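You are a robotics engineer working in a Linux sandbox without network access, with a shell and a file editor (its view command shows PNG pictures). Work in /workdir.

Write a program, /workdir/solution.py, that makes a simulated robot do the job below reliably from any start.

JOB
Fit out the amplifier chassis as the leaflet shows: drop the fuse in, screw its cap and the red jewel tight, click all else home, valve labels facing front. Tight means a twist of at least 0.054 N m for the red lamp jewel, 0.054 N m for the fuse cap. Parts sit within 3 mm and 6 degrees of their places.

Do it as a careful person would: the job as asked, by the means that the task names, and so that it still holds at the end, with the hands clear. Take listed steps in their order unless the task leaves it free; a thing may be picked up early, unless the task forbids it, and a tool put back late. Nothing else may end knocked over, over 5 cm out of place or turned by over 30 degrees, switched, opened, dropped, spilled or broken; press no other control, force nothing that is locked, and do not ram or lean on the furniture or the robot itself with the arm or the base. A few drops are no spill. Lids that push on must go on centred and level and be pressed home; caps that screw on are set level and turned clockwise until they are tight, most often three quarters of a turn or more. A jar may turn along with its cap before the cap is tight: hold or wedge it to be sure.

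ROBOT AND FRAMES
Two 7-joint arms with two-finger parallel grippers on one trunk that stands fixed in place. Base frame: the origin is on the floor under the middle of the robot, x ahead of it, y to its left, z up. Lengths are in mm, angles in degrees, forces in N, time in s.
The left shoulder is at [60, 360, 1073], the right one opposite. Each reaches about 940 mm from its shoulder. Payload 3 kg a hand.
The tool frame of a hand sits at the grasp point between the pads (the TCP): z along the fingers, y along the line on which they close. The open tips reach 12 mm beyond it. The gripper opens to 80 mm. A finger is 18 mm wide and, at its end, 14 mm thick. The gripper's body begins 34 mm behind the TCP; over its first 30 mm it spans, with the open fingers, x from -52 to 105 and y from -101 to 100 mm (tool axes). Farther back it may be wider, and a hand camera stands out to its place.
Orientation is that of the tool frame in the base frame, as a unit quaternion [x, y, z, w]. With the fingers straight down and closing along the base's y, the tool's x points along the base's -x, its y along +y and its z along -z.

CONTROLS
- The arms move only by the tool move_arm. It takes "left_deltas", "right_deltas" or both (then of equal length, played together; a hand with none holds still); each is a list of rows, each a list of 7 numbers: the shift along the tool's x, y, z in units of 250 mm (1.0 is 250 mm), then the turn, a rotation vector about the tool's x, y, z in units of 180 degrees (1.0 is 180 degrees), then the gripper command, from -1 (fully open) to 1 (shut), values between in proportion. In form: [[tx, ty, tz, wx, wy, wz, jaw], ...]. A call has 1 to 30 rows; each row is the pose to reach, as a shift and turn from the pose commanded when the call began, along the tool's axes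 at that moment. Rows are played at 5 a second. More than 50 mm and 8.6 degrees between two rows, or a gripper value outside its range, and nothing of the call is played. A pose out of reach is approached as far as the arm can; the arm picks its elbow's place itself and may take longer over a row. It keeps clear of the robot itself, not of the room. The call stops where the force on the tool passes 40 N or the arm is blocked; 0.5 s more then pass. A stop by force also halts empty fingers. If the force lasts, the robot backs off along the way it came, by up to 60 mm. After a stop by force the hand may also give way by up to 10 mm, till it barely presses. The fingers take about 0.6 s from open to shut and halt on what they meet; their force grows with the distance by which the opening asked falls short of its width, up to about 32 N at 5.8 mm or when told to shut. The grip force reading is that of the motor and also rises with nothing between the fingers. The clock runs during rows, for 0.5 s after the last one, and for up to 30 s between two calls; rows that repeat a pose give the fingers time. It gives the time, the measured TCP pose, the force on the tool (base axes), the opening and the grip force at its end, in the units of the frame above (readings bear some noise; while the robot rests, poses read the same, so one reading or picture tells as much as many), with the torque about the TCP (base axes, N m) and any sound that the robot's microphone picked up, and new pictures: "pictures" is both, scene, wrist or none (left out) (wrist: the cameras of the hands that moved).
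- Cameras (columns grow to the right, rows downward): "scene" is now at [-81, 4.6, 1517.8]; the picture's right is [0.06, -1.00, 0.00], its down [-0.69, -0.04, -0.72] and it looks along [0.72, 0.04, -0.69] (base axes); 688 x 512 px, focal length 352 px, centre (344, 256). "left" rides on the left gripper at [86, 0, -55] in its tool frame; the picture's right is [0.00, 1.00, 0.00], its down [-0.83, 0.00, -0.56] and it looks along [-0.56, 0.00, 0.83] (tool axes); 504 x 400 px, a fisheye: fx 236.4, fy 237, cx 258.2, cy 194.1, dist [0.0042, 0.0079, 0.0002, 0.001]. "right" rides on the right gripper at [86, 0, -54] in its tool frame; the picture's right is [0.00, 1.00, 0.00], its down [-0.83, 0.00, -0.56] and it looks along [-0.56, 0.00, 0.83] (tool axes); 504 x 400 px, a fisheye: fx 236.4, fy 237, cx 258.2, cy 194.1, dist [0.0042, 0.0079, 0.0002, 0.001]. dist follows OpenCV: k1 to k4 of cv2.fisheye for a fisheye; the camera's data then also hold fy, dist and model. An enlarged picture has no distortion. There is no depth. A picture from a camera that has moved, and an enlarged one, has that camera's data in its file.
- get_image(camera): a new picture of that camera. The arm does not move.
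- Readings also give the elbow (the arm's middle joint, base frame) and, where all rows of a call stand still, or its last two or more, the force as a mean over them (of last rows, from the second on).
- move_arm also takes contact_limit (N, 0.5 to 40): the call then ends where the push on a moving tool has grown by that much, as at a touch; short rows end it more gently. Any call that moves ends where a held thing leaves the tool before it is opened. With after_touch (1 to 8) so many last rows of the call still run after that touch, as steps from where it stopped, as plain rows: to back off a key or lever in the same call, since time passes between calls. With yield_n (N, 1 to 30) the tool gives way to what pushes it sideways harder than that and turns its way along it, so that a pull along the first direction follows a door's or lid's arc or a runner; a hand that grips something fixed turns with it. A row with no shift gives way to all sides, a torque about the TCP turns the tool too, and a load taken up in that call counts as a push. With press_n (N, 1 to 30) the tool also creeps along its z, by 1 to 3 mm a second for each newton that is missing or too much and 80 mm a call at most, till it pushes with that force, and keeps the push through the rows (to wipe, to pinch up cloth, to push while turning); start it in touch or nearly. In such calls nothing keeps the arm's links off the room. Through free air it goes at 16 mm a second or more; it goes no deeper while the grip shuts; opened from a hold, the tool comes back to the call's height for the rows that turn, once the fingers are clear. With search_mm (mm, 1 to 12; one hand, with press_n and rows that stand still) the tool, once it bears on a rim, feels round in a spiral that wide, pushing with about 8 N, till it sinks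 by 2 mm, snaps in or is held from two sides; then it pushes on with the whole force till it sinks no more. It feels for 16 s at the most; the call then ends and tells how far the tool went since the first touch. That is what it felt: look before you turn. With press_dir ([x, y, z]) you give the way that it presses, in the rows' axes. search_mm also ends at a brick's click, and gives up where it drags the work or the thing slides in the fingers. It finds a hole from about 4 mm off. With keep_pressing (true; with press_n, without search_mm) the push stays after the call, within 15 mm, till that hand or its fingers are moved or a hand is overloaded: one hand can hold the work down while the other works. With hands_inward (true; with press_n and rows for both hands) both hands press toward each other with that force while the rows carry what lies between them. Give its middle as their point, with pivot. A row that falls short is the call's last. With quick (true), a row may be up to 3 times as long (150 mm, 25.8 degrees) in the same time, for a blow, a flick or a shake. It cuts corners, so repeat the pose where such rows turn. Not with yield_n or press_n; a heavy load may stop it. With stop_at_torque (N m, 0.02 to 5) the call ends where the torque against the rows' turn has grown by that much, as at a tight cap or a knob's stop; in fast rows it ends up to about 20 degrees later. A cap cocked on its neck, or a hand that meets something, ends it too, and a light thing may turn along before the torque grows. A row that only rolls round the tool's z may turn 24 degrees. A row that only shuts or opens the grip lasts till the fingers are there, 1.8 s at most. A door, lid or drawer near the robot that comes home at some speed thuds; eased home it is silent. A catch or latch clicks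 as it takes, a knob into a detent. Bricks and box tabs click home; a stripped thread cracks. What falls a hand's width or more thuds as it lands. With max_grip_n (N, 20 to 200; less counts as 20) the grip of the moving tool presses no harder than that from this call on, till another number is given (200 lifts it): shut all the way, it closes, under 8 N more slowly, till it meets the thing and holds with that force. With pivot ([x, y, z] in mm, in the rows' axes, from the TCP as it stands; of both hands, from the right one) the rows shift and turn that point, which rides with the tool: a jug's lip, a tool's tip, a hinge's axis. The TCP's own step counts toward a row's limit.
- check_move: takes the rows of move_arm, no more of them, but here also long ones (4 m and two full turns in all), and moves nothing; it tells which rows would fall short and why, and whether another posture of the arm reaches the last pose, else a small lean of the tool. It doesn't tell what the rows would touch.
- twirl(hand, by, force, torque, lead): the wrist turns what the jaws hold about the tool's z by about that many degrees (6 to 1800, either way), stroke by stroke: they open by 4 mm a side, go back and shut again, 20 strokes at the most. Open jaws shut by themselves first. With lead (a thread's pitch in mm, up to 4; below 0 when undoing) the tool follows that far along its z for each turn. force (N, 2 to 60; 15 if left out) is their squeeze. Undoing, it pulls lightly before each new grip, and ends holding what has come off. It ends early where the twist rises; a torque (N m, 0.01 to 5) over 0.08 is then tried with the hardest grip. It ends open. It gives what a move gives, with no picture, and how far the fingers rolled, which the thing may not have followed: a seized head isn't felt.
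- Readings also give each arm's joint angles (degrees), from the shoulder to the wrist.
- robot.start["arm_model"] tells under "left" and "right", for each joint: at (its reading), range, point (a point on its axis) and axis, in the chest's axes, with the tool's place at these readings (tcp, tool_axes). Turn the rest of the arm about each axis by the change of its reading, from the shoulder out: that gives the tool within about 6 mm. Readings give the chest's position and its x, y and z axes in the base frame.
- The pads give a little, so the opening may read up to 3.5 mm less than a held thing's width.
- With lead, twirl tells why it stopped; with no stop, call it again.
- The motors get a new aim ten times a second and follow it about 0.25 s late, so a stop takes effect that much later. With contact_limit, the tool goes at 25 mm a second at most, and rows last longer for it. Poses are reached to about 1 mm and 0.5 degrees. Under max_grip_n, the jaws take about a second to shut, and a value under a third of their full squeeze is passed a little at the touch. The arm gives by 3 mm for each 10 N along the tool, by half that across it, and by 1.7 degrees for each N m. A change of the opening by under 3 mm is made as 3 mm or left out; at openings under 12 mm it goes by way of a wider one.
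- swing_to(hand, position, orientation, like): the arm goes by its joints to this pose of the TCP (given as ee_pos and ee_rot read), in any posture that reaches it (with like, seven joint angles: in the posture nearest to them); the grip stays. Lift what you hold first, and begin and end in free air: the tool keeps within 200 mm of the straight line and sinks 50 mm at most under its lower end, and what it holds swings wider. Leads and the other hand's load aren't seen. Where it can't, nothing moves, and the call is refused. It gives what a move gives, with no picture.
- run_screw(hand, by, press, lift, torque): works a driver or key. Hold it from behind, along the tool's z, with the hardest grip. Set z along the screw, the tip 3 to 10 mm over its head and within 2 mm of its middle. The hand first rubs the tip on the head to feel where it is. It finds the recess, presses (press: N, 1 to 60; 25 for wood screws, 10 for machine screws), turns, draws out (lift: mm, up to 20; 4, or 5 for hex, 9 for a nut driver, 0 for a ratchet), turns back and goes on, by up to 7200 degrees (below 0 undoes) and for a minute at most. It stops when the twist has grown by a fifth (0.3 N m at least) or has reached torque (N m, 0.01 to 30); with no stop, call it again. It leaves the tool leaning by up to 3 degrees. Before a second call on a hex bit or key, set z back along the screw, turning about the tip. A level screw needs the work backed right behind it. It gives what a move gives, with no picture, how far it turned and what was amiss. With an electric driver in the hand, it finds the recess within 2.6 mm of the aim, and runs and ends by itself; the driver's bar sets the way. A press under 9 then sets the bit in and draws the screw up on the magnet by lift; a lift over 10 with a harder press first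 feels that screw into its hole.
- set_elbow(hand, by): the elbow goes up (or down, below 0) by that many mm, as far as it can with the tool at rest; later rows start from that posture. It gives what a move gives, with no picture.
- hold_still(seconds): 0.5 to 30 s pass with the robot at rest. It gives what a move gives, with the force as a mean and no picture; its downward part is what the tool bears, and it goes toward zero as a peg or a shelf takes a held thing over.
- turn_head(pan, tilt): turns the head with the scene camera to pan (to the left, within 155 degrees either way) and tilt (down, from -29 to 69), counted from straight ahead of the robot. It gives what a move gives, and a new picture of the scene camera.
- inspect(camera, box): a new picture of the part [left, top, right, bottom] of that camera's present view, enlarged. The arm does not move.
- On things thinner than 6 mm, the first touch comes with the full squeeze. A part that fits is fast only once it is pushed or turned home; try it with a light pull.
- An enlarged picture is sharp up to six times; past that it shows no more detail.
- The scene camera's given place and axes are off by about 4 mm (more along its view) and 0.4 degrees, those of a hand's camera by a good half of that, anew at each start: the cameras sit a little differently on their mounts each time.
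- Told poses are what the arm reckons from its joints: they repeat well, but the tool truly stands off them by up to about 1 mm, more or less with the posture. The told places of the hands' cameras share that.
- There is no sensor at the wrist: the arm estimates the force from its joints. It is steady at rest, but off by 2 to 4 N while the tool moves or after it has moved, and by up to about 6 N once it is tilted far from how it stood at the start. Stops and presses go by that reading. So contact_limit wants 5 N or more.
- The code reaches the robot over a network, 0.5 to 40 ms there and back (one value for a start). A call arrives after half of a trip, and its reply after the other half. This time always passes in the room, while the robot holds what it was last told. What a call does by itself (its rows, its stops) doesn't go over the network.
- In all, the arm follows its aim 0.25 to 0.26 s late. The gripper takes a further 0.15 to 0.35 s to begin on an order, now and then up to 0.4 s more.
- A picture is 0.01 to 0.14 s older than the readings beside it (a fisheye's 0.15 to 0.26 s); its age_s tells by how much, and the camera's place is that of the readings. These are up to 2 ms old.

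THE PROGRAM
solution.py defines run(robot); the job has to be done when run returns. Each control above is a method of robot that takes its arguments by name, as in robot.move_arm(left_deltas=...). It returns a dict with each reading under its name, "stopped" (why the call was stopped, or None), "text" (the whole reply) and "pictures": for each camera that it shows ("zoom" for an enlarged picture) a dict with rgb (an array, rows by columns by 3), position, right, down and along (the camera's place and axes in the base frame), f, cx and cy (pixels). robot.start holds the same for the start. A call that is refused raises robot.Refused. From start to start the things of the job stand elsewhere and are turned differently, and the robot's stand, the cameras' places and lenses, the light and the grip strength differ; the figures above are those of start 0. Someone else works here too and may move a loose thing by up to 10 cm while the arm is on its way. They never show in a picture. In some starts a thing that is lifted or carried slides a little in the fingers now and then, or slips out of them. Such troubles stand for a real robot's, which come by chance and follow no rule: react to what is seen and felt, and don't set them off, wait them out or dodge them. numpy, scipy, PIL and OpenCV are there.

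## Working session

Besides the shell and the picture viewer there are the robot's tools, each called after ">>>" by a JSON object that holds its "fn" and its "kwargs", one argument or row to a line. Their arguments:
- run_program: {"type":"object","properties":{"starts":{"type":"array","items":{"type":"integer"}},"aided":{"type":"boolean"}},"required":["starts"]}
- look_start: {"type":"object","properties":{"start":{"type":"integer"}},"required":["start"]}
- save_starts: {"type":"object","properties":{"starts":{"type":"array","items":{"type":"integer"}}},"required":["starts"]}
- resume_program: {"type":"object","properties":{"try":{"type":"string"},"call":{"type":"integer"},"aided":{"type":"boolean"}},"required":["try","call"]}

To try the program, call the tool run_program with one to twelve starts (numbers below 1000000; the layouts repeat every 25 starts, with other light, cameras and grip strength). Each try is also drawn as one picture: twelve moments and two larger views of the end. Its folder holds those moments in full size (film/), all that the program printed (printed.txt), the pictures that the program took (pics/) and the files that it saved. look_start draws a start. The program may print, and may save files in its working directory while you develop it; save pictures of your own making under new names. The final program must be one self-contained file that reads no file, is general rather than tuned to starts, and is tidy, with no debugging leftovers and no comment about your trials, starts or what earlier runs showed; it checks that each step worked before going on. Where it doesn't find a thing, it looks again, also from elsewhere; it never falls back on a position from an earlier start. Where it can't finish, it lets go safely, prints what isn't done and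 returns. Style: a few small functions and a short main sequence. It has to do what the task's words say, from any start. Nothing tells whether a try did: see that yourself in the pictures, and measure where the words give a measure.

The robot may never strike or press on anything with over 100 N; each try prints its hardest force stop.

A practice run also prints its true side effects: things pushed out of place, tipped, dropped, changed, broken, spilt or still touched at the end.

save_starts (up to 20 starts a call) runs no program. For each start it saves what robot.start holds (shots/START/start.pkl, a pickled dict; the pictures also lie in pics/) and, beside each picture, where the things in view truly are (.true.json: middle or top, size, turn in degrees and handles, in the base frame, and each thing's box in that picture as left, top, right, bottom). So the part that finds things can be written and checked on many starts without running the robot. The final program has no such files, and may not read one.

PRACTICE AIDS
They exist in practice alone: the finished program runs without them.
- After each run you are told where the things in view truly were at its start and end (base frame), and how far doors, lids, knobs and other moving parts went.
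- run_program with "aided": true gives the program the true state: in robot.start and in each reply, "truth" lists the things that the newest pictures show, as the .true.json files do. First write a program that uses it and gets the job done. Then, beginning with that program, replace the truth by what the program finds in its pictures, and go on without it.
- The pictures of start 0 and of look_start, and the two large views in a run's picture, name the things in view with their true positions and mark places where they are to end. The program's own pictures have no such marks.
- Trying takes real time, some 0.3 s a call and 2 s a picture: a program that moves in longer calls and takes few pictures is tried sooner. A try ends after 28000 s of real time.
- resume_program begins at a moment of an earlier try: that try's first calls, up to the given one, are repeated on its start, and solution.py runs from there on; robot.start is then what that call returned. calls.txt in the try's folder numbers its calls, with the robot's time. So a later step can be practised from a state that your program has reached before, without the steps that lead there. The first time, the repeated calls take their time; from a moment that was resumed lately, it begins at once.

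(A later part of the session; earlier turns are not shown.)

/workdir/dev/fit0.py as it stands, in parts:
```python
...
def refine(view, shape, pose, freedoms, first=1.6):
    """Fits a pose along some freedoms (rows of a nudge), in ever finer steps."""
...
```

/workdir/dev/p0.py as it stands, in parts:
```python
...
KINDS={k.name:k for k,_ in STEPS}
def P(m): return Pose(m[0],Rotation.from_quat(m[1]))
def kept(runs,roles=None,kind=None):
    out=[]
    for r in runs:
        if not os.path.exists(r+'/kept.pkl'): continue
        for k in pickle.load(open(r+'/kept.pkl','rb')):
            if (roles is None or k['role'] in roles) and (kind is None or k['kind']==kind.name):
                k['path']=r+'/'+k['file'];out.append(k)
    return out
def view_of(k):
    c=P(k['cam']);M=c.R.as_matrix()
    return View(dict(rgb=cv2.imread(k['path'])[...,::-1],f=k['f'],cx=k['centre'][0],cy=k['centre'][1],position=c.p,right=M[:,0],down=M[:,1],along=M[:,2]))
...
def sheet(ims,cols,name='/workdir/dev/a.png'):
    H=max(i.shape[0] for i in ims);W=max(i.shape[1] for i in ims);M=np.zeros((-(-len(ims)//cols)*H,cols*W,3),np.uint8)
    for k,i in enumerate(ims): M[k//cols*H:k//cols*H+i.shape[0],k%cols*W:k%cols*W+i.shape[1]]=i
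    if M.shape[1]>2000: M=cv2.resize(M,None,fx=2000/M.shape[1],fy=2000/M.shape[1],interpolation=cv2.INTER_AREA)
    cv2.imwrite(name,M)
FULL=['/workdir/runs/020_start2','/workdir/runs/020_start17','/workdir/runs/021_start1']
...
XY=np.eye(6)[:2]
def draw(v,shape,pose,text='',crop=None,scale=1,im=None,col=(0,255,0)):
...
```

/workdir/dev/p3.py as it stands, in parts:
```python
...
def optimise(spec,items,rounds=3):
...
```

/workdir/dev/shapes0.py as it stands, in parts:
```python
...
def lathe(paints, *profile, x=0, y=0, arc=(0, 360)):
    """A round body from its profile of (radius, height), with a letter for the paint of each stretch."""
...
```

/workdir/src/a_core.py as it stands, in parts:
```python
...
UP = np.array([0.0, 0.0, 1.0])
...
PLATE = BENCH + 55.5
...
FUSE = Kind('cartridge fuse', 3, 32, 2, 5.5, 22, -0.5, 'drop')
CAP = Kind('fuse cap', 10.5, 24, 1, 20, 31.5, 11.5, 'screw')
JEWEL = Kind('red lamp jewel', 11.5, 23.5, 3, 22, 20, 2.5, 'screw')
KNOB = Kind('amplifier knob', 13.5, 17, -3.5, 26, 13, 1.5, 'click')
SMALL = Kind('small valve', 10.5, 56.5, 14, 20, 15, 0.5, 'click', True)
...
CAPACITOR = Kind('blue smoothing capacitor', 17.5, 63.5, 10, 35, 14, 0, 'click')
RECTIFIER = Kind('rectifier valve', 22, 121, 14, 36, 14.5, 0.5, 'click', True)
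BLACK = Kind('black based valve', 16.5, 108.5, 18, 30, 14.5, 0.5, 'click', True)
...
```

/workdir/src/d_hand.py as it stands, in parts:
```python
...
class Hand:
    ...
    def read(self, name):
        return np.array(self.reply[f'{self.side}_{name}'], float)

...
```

```bash
cd /workdir && cat > dev/p5.py <<'E'
exec(open('/workdir/dev/p3.py').read().split("if __name__")[0])
def build(spec):
    parts=[]
    for a,p in spec:
        if a=='S': parts+=[lathe('m',(p[0][0],p[0][1]),(0,p[0][1]),y=s*p[1][0]) for s in(-1,1)]
        else: parts.append(lathe(a,*p))
    return sum(parts[1:],parts[0])
SEATS={
'holder':((FUSE,CAP),[('kmkm',[(10.5,0),(10.5,11.5),(6.5,11.5),(6.5,21.6),(4.8,21.6)])]),
'pilot':((JEWEL,),[('m',[(11.3,1.5),(6.8,1.5)]),('mn',[(6.8,1.5),(6.8,9),(4.6,9)]),('gm',[(4.4,9),(3.2,15.5),(0,16.5)])]),
'shaft':((KNOB,),[('m',[(5.6,0),(5.6,2)]),('gm',[(2.9,3),(2.9,12),(0,12.5)])]),
'noval':((SMALL,),[('mnm',[(15.3,1),(15.3,2),(12.5,2),(12,15.3)]),('S',[(2.4,1.5),(18.2,0)])]),
'clamp':((CAPACITOR,),[('mn',[(20.6,0),(20,13),(19,13)]),('S',[(2.4,1.5),(24.4,0)])]),
'octal':((RECTIFIER,BLACK),[('mnmn',[(18.3,0),(18.3,2.5),(16.1,2.5),(16.1,15),(4.5,15)]),('S',[(2.4,1.5),(21.5,0)])]),
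}
ims=[]
for name,(kinds,spec) in SEATS.items():
    items=[]
    for r in FULL:
        K=kept([r])
        for i,k in enumerate(K):
            if k['role']=='seat' and KINDS[k['kind']] in kinds:
                g=P(k['guess'])+-KINDS[k['kind']].home*UP
                d=[t for t in K[i+1]['truth'] if t['name']==k['kind']]
                c=min([np.array(t['centre'][:2]) for t in d],key=lambda c:np.linalg.norm(c-g.p[:2]))
                v=view_of(k);sh=build(spec);f=refine(v,sh,g,XY)[0]
                items.append((v,f,np.r_[c,PLATE],g))
    spec,b=optimise(spec,[i[:3] for i in items],2);sh=build(spec)
    print(name,f'{b:.2f}',spec)
    r=[(v,c,g,*refine(v,sh,g,XY)) for v,f,c,g in items]
    print('   to truth',np.array([f.p-c for v,c,g,f,s in r])[:,:2].T.tolist().__repr__() and np.array([f.p-c for v,c,g,f,s in r])[:,:2].T,'\n   to guess',np.array([f.p-g.p for v,c,g,f,s in r])[:,:2].T,np.round([s*10 for *_,s in r],1))
    for v,c,g,f,s in (r[0],r[-1]): ims.append(draw(v,sh,f,f'{s:.2f}',330,2))
sheet(ims,6)
E
python3 dev/p5.py
```

```text
holder 0.47 [('kmkm', [(10.4, -0.1), (10.5, 11.8), (6.7, 12.0), (6.0, 19.4), (4.8, 21.3)])]
   to truth [[ 0.3  0.1 -0.3 -0.3  1.1  0.1]
 [ 0.8 -0.2  0.1 -0.1  1.   6. ]] 
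   to guess [[ 0.4  0.2 -0.8 -0.8  1.2  1.2]
 [ 0.2  0.2  0.  -0.2  2.   2. ]] [5.  4.5 4.7 4.4 5.1 4.7]
pilot 0.47 [('m', [(11.3, 1.5), (7.1, 2.4)]), ('mn', [(7.0, 2.2), (7.1, 8.4), (4.5, 9.4)]), ('gm', [(6.0, 10.1), (3.0, 15.7), (0.0, 16.5)])]
   to truth [[-0.1 -0.4  0.1]
 [-0.  -0.1 -0.2]] 
   to guess [[ 0.2 -0.2  0.4]
 [ 0.4  0.   1.6]] [4.7 4.6 4.9]
shaft 0.68 [('m', [(3.7, 0.0), (5.6, 2.0)]), ('gm', [(2.9, 1.9), (2.9, 12.0), (0.0, 12.5)])]
   to truth [[-0.8 -0.7 -0.  -0.2  0.  -0.7]
 [-0.6 -0.4  0.6  0.4  1.3  1. ]] 
   to guess [[-0.2  0.   0.2  0.4 -0.6 -1.4]
 [-0.2  0.   0.6  0.4  2.4  2.2]] [6.9 7.2 6.6 6.9 6.6 6.6]
noval 0.47 [('mnm', [(15.4, 1.8), (15.3, 2.0), (12.7, 2.8), (12.4, 16.2)]), ('S', [(2.1, 1.4), (18.4, 0.0)])]
   to truth [[-0.5 -1.6 -0.8 -0.4  0.7 -0.  -1.2 -0.8 -1.3]
 [-0.5 -0.3 -0.3  0.4 -0.4  0.8  0.8  0.6  1.9]] 
   to guess [[ 0.   0.   0.   0.2  0.6  1.2 -0.4 -1.  -1.4]
 [-0.2  0.   0.   0.2  0.4  0.6  2.6  2.4  2.8]] [5.  5.  5.2 4.5 4.5 4.5 5.2 5.2 4.7]
clamp 0.37 [('mn', [(20.5, 0.4), (19.9, 14.4), (19.8, 14.6)]), ('S', [(2.7, 1.0), (23.9, 0.5)])]
   to truth [[-1.4 -0.4 -0.5 -0.5 -0.3  0.1]
 [-1.9  0.3 -0.6 -0.7 -0.7 -0. ]] 
   to guess [[ 0.  -0.2 -0.4 -0.8  0.   0.6]
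 [-0.6  0.6 -0.8 -0.8  1.   1.4]] [4.  4.4 4.4 4.2 3.5 4.4]
octal 0.53 [('mnmn', [(17.5, 0.3), (18.4, 2.8), (16.2, 4.8), (15.9, 13.9), (4.5, 15.1)]), ('S', [(2.4, 1.6), (21.9, -0.5)])]
   to truth [[-1.1 -0.5 -0.6 -1.6  0.3  0.1 -1.  -1.2 -0.5]
 [ 0.6 -0.2 -0.2  1.1  1.1  1.3  2.   1.9  2.2]] 
   to guess [[ 0.2  0.   0.   0.   0.4  0.6  0.6  0.  -0.6]
 [-0.2  0.   0.   0.4  0.4  0.6  3.   3.   3.4]] [5.1 5.8 6.1 4.7 5.1 5.7 5.3 5.7 6. ]
```

View /workdir/dev/a.png

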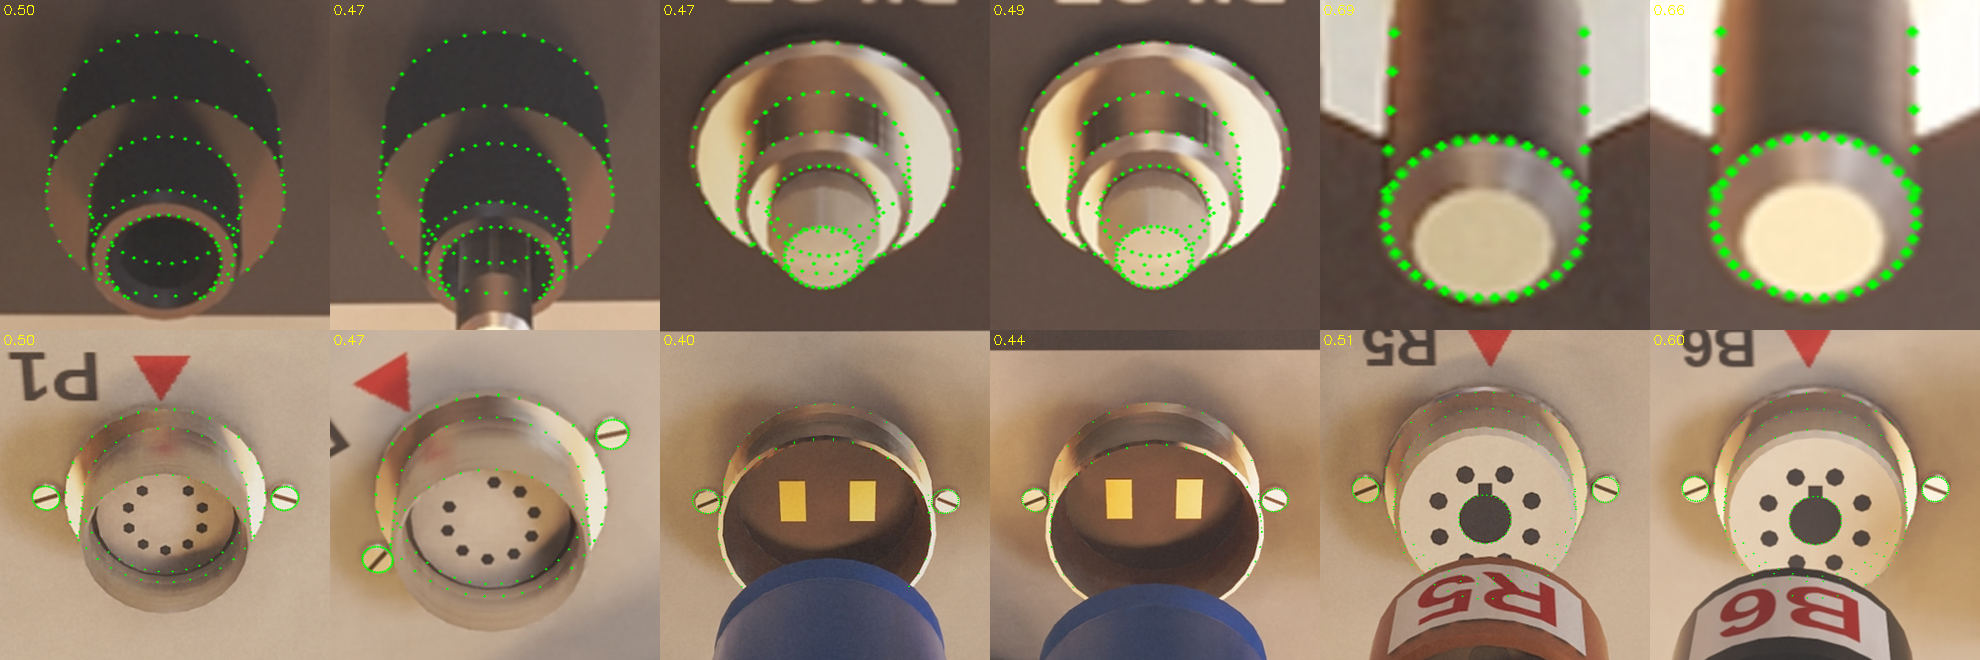

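```bash
cd /workdir; ls; ls src dev runs; wc -l src/* dev/*.py; cat dev/build.sh; cat src/a_core.py
```

```text
__pycache__
dev
old
pics
runs
shots
solution.py
src
start0
dev:
a.png
aid.py
b.png
ba.pkl
ba0.py
ba1.py
ba2.py
ba3.py
build.sh
coarse.py
core.py
devtail.py
e2.py
e3.py
e4.py
explore1.py
fit0.py
geo.py
hand.py
lib0.py
load.py
m.py
m0.png
m18.png
m9.png
mont.py
o.py
p0.py
p1.py
p2.py
p3.py
p4.py
p5.py
shapes0.py
spec.pkl
t1.py
t2.py
t3.py
t4.py
t5.py
t6.py
tab.py
tail.py
x.py

runs:
003_start0
004_start0
004_start12
004_start6
005_start12
006_start7
007_start7
008_start7
009_start7
010_start16
011_start16
012_start16
013_start16
014_start16
015_start16
016_start16
017_start16
018_start16
019_start16
020_start17
020_start2
021_start0
021_start1
021_start12
021_start13
021_start16
021_start18
021_start3
021_start5
021_start6
021_start9

src:
a_core.py
b_view.py
d_hand.py
f_job.py
  156 src/a_core.py
   90 src/b_view.py
  105 src/d_hand.py
  299 src/f_job.py
   82 dev/aid.py
   20 dev/ba0.py
   52 dev/ba1.py
   32 dev/ba2.py
   31 dev/ba3.py
   25 dev/coarse.py
  127 dev/core.py
   32 dev/devtail.py
   14 dev/e2.py
   35 dev/e3.py
   40 dev/e4.py
   44 dev/explore1.py
   34 dev/fit0.py
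   23 dev/geo.py
  138 dev/hand.py
   57 dev/lib0.py
   14 dev/load.py
   14 dev/m.py
   20 dev/mont.py
   11 dev/o.py
   52 dev/p0.py
   16 dev/p1.py
   28 dev/p2.py
   40 dev/p3.py
    4 dev/p4.py
   33 dev/p5.py
   54 dev/shapes0.py
   12 dev/t1.py
   23 dev/t2.py
   16 dev/t3.py
   11 dev/t4.py
   27 dev/t5.py
   27 dev/t6.py
   26 dev/tab.py
   39 dev/tail.py
   80 dev/x.py
 1983 total
#!/bin/bash
cd /workdir
cat src/a_core.py src/b_view.py src/d_hand.py src/f_job.py dev/aid.py dev/tail.py > solution.py
"""Fits out the valve amplifier chassis. Lengths are in mm, angles in degrees, forces in N."""
from dataclasses import dataclass
from functools import cached_property

import cv2
import numpy as np
from scipy.optimize import least_squares
from scipy.spatial.transform import Rotation

UP = np.array([0.0, 0.0, 1.0])
BENCH = 740.0
FELT = BENCH + 6
RACK = BENCH + 8
PLATE = BENCH + 55.5
SHOULDER = {'left': np.array([60.0, 360, 1073]), 'right': np.array([60.0, -360, 1073])}


@dataclass(frozen=True)
class Kind:
    """A sort of part. Heights of its foot are counted from the chassis plate."""
    name: str
    radius: float
    height: float
    depth: float  # of the grasp point under the top
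    width: float  # between the pads
    entry: float  # foot height at which it meets its seat
    home: float  # foot height when fitted
    fit: str
    valve: bool = False


FUSE = Kind('cartridge fuse', 3, 32, 2, 5.5, 22, -0.5, 'drop')
CAP = Kind('fuse cap', 10.5, 24, 1, 20, 31.5, 11.5, 'screw')
JEWEL = Kind('red lamp jewel', 11.5, 23.5, 3, 22, 20, 2.5, 'screw')
KNOB = Kind('amplifier knob', 13.5, 17, -3.5, 26, 13, 1.5, 'click')
SMALL = Kind('small valve', 10.5, 56.5, 14, 20, 15, 0.5, 'click', True)
CAN = Kind('screening can', 14.5, 60, 8, 29, 57, 1.5, 'click')
CAPACITOR = Kind('blue smoothing capacitor', 17.5, 63.5, 10, 35, 14, 0, 'click')
RECTIFIER = Kind('rectifier valve', 22, 121, 14, 36, 14.5, 0.5, 'click', True)
BLACK = Kind('black based valve', 16.5, 108.5, 18, 30, 14.5, 0.5, 'click', True)

# The leaflet's steps with their seats, from the middle of the plate: x to the back, y to the left.
HOLDER, TONE = (-68, -168), (-72, 68)
STEPS = [(FUSE, HOLDER), (CAP, HOLDER), (JEWEL, (-75, -85)), (KNOB, TONE), (KNOB, (-72, 135)),
         *[(kind, (-12, y)) for kind in (SMALL, CAN) for y in (38, 103, 168)],
         (CAPACITOR, (-12, -40)), (CAPACITOR, (-16, -110)),
         (RECTIFIER, (62, -66)), (BLACK, (62, 10)), (BLACK, (62, 82))]
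STAGE = (-26, -170)

# Solids on the chassis as (x, y, half length, half width, rounding, top): plate, transformers, switch, seats.
SOLIDS = [(0, 0, 105, 210, 0, 0), (69, 167, 25, 35, 0, 61), (63, -160, 31, 42, 0, 72), (-72, -5, 0, 0, 7, 24),
          *[(*seat, 0, 0, kind.radius + 3, kind.entry) for kind, seat in STEPS if kind not in (CAP, CAN)]]

# Marks printed on the plate: a red triangle before each valve socket, a ring of dots round each knob.
TRIANGLES = np.array([(-32.65, 165.45), (-32.65, 101.45), (-32.65, 37.4), (35.4, 80.75), (35.4, 9.8), (35.4, -65.1)])
DOTS = np.array([(-69.9 + 18.15 * np.cos(a), y + 18.15 * np.sin(a))
                 for y in (133, 67) for a in np.radians(np.linspace(-131.25, 131.25, 11))])
MARKS = np.c_[np.r_[TRIANGLES, DOTS], np.zeros(28)]


class Trouble(Exception):
    """A step did not go as it should."""


# ---------------------------------------------------------------- geometry

def spin(degrees):
    return Rotation.from_euler('z', degrees, degrees=True)


def heading(v):
    return np.degrees(np.arctan2(v[1], v[0]))


def attitude(twist, lean=0, toward=None):
    """Fingers down, turned about the vertical by twist, their tips leaning toward a heading."""
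    toward = twist if toward is None else toward
    return Rotation.from_euler('ZYZ', [toward, 180 - lean, toward - twist], degrees=True)


class Pose:
    def __init__(self, p=(0, 0, 0), R=Rotation.identity()):
        self.p, self.R = np.array(p, float), R

    def at(self, *points):
        return self.p + np.asarray(points if len(points) == 3 else points[0]) @ self.R.as_matrix().T

    def __mul__(self, other):
        return Pose(self.at(other.p), self.R * other.R)

    def __add__(self, shift):
        return Pose(self.p + shift, self.R)

    def inv(self):
        return Pose(-self.R.inv().apply(self.p), self.R.inv())

    def share(self, part):
        return Pose(self.p * part, Rotation.from_rotvec(self.R.as_rotvec() * part))

    def raised(self, z):
        return self + max(z - self.p[2], 0) * UP

    @property
    def axis(self):
        return self.R.apply(UP)

    @property
    def yaw(self):
        return heading(self.R.apply([1, 0, 0]))


def nudge(x):
    return Pose(x[:3], Rotation.from_rotvec(x[3:6], degrees=True))


@dataclass(eq=False)
class Part:
    """One part. Its pose sits at the middle of its foot, with a valve's label toward -x."""
    kind: Kind
    pose: Pose

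    @property
    def top(self):
        return self.pose.at(0, 0, self.kind.height)

    @property
    def middle(self):
        return self.pose.at(0, 0, self.kind.height / 2)

    @property
    def solid(self):
        run = self.top - self.pose.p
        top = max(self.top[2], self.pose.p[2]) + self.kind.radius * np.hypot(*self.pose.axis[:2])
        return (*self.middle[:2], np.hypot(*run[:2]) / 2, 0, self.kind.radius, top, heading(run))


def grid(*spans):
    """Points that fill a box, given as (low, high, count) for each axis."""
    return np.stack(np.meshgrid(*[np.linspace(*span) for span in spans]), -1).reshape(-1, len(spans))


def gripper_points(opening):
    """Points on the fingers, the body, the camera and the wrist, in the tool's frame."""
    finger = np.r_[grid((-9, 9, 4), (0, 14, 3), (12, -10, 2)), grid((-10, 10, 4), (20, 26, 2), (-30, -30, 1))]
    finger = finger + [0, opening / 2, 0]
    return np.r_[finger, finger * [1, -1, 1], grid((-24, 24, 5), (-101, 101, 21), (-34, -34, 1)),
                 grid((-32, 32, 2), (-101, 101, 21), (-48, -48, 1)), grid((-52, -36, 3), (-18, 18, 4), (-35, -35, 1)),
                 grid((68, 105, 4), (-18, 18, 4), (-37, -65, 2)), grid((-55, 55, 8), (-55, 55, 8), (-95, -95, 1))]


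def clearance(points, solids):
    """The least gap between the points and solids of (x, y, half length, half width, rounding, top, yaw)."""
    x, y, length, width, rounding, top, yaw = np.transpose(solids)
    local = ((points[:, :2] @ [1, 1j])[:, None] - x - 1j * y) * np.exp(-1j * np.radians(yaw))
    beside = np.hypot(np.maximum(abs(local.real) - length, 0), np.maximum(abs(local.imag) - width, 0)) - rounding
    return np.maximum(np.where(beside > 0, beside, -np.inf), points[:, 2:] - top).min()
```

```bash
cd /workdir; cat src/b_view.py
```

```text
# ---------------------------------------------------------------- seeing

class View:
    def __init__(self, picture, place=None, fix=None):
        self.rgb = picture['rgb'].astype(np.float32)
        self.f, self.centre = picture['f'], np.array([picture['cx'], picture['cy']])
        self.dist = picture.get('dist')
        axes = np.array([picture[k] for k in ('right', 'down', 'along')]).T
        self.told = Pose(picture['position'] if place is None else place, Rotation.from_matrix(axes))
        self.pose = self.told * fix if fix else self.told

    def pixels(self, points, pose=None):
        pose = pose or self.pose
        d = (np.asarray(points) - pose.p) @ pose.R.as_matrix()
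        if self.dist is None:
            return self.centre + self.f * d[..., :2] / np.maximum(d[..., 2:], 1e-3)
        r = np.linalg.norm(d[..., :2], axis=-1, keepdims=True) + 1e-9
        return self.centre + self.f * np.arctan2(r, d[..., 2:]) * d[..., :2] / r

    @cached_property
    def edges(self):
        """Edge strength as a complex number whose angle is twice that of the edge's normal."""
        smooth = cv2.GaussianBlur(np.log(self.rgb + 25), (0, 0), 1.1)
        slope = cv2.Sobel(smooth, -1, 1, 0) + 1j * cv2.Sobel(smooth, -1, 0, 1)
        around = cv2.GaussianBlur((abs(slope) ** 2).sum(2), (0, 0), 3)
        return np.complex64((slope ** 2).sum(2) / (around + 0.03) / 3)

    def plan(self, centre, half, scale):
        steps = np.arange(-half, half, 1 / scale)
        corners = np.array([(-1, -1, 0), (1, -1, 0), (1, 1, 0), (-1, 1, 0)]) * 10.0
        warp = cv2.getPerspectiveTransform(np.float32((corners[:, :2] + half) * scale),
                                           np.float32(self.pixels(centre + corners)))
        return cv2.warpPerspective(self.rgb, warp, (len(steps),) * 2, flags=cv2.INTER_LINEAR | cv2.WARP_INVERSE_MAP,
                                   borderMode=cv2.BORDER_REPLICATE)


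def sample(image, pixels):
    return cv2.remap(image, np.float32(pixels), None, cv2.INTER_LINEAR)


def spots(value, reach, least, areas, scale):
    size = int(reach * scale) | 1
    rise = cv2.morphologyEx(cv2.GaussianBlur(value, (0, 0), 0.3 * scale), cv2.MORPH_TOPHAT, np.ones((size, size)))
    peak = cv2.dilate(rise, np.ones((size, size)))
    mask = (rise > peak / 2) & (peak > least)
    _, _, stats, centres = cv2.connectedComponentsWithStats(mask.astype(np.uint8))
    w, h, area = (stats[:, 2:] / [scale, scale, scale ** 2]).T
    return centres[(area > areas[0]) & (area < areas[1]) & (np.maximum(w / h, h / w) < 1.5)] / scale


def find_marks(view, guess, half=330, scale=3):
    plan = view.plan(guess.p, half, scale)
    red, green = plan[..., 0], plan[..., 1]
    origin = guess.p[:2] - half
    seen = [origin + spots((red - green) / (red + green + 20), 12, 0.15, (17, 42), scale),
            origin + spots(np.log(plan.mean(2) + 10), 5, 0.35, (1.5, 9), scale)]
    seen = [s @ [1, 1j] for s in seen]
    model = MARKS[:, :2] @ [1, 1j]

    def match(shift, turn, within):
        pairs = []
        for k, m in enumerate(shift + turn * model):
            near = seen[k >= len(TRIANGLES)]
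            if len(near) and abs(near - m).min() < within:
                pairs.append((k, near[abs(near - m).argmin()]))
        return pairs

    facing = np.exp(1j * np.radians(heading(guess.R.apply([1, 0, 0]))))
    tries = [(complex(*guess.p[:2]), facing)]
    for a in seen[0]:
        for b in seen[0]:
            for i in range(len(TRIANGLES)):
                for j in range(i):
                    turn = (a - b) / (model[i] - model[j])
                    if abs(abs(turn) - 1) < 0.04 and abs(np.angle(turn / facing)) < 0.7:
                        turn /= abs(turn)
                        tries.append(((a + b - turn * (model[i] + model[j])) / 2, turn))
    pairs = max((match(*t, 2.5) for t in tries), key=lambda pairs: sum(4 if k < 6 else 1 for k, _ in pairs))
    for within in (2.0, 1.2, None):
        if sum(4 if k < 6 else 1 for k, _ in pairs) < 12:
            return None
        index, points = map(np.array, zip(*pairs))
        turn = np.exp(1j * np.angle(np.vdot(model[index] - model[index].mean(), points - points.mean())))
        shift = points.mean() - turn * model[index].mean()
        if within:
            pairs = match(shift, turn, within)
    pose = Pose([shift.real, shift.imag, PLATE], spin(np.angle(turn, deg=True)))
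    return pose, MARKS[index], view.pixels(np.c_[points.real, points.imag, np.full(len(points), PLATE)])
```

```bash
cd /workdir; cat src/d_hand.py
```

```text
# ---------------------------------------------------------------- one arm

class Hand:
    def __init__(self, robot, side):
        self.robot, self.side = robot, side
        self.lens = View(robot.get_image(camera=side)['pictures'][side])
        self.reply = robot.hold_still(seconds=0.5)
        self.mount = self.pose.inv() * self.lens.told
        self.fix = Pose()
        self.opening = 80.0
        self.load = None  # the held part, posed in the tool's frame
        self.snapped = False

    def read(self, name):
        return np.array(self.reply[f'{self.side}_{name}'], float)

    @property
    def pose(self):
        return Pose(self.read('ee_pos'), Rotation.from_quat(self.read('ee_rot')))

    def play(self, steps, **options):
        """Plays one call, and tells whether it stopped early at a touch that was asked for."""
        rows = [[*(s.p / 250), *(s.R.as_rotvec() / np.pi), 1 - self.opening / 40] for s in steps]
        self.reply = self.robot.move_arm(**{f'{self.side}_deltas': np.array(rows).tolist()}, **options)
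        self.snapped |= 'snap' in self.reply['text']
        stopped = self.reply['stopped']
        if stopped and (not options or 'left the tool' in stopped or 'passed its limit' in stopped):
            raise Trouble(stopped)
        return bool(stopped)

    def move(self, goal, pace=40, rest=0, **options):
        """Goes straight to a pose, by at most pace in a row."""
        for _ in range(8):
            way = self.pose.inv() * goal
            length = np.linalg.norm(way.p)
            count = int(max(length / pace, np.degrees(way.R.magnitude()) / 8)) + 1
            shares = [k / count for k in range(1, min(count, 26) + 1) if length * k / count < 245]
            last = len(shares) == count
            touched = self.play([way.share(s) for s in shares + [1] * (rest * last)], **options)
            if touched or last:
                return touched
        raise Trouble(f'the {self.side} hand does not get to its goal')

    def settle(self, goal, pace=40):
        for _ in range(3):
            self.move(goal, pace, rest=2)
            miss = self.pose.inv() * goal
            if np.linalg.norm(miss.p) < 0.5 and miss.R.magnitude() < 0.006:
                return
        if np.linalg.norm(miss.p) > 3:
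            raise Trouble(f'the {self.side} hand falls short of its goal')

    def press(self, force, **options):
        """Pushes straight down."""
        self.play([Pose()] * 10, press_n=force, press_dir=list(self.pose.R.inv().apply(-UP)), **options)

    def grip(self, opening):
        self.opening = float(np.clip(opening, 0, 80))
        self.play([Pose()] * 3)
        return self.read('opening')

    def outline(self):
        if not self.load:
            return gripper_points(self.opening)
        r = self.load.kind.radius
        hull = self.load.pose.at(grid((-r, r, 3), (-r, r, 3), (0, self.load.kind.height, 3)))
        return np.r_[gripper_points(self.load.kind.width), hull]

    def travel(self, goal, solids):
        """Goes to a pose by way of the lowest line that clears the solids."""
        outline = self.outline()
        for height in np.arange(BENCH, BENCH + 400, 12):
            start, end = self.pose.raised(height), goal.raised(height)
            way = start.inv() * end
            shares = np.linspace(0, 1, int(np.linalg.norm(way.p) / 15 + way.R.magnitude() * 8) + 2)
            if all(clearance((start * way.share(s)).at(outline), solids) > 14 for s in shares):
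                break
        if start.p[2] > self.pose.p[2] + 1:
            self.move(start)
        if end.p[2] > goal.p[2] + 1:
            self.move(end)
        self.settle(goal)

    def look(self, point, width):
        """An enlarged picture of what lies round a point."""
        camera = self.pose * self.mount
        half = np.clip(self.lens.f * width / 2 / np.linalg.norm(point - camera.p), 42, 150)
        u, v = np.clip(self.lens.pixels(point, camera), half, np.array(self.lens.rgb.shape[1::-1]) - half)
        reply = self.robot.inspect(camera=self.side, box=[int(c) for c in (u - half, v - half, u + half, v + half)])
        return View(reply['pictures']['zoom'], camera.p, self.fix)

    def bearing(self, point):
        return heading(point - SHOULDER[self.side])

    def reaches(self, pose):
        """Whether the wrist is within the arm's length there."""
        arm = pose.p - 207 * pose.axis - SHOULDER[self.side]
        return np.hypot(arm @ pose.axis, np.linalg.norm(np.cross(arm, pose.axis)) - 88) < 706

    def reaching(self, point, twist):
        """The most upright pose with its grasp point there."""
        poses = [Pose(point, attitude(twist, lean, self.bearing(point))) for lean in range(50)]
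        return next((pose for pose in poses if self.reaches(pose) and self.reaches(pose + 35 * UP)), poses[-1])
```

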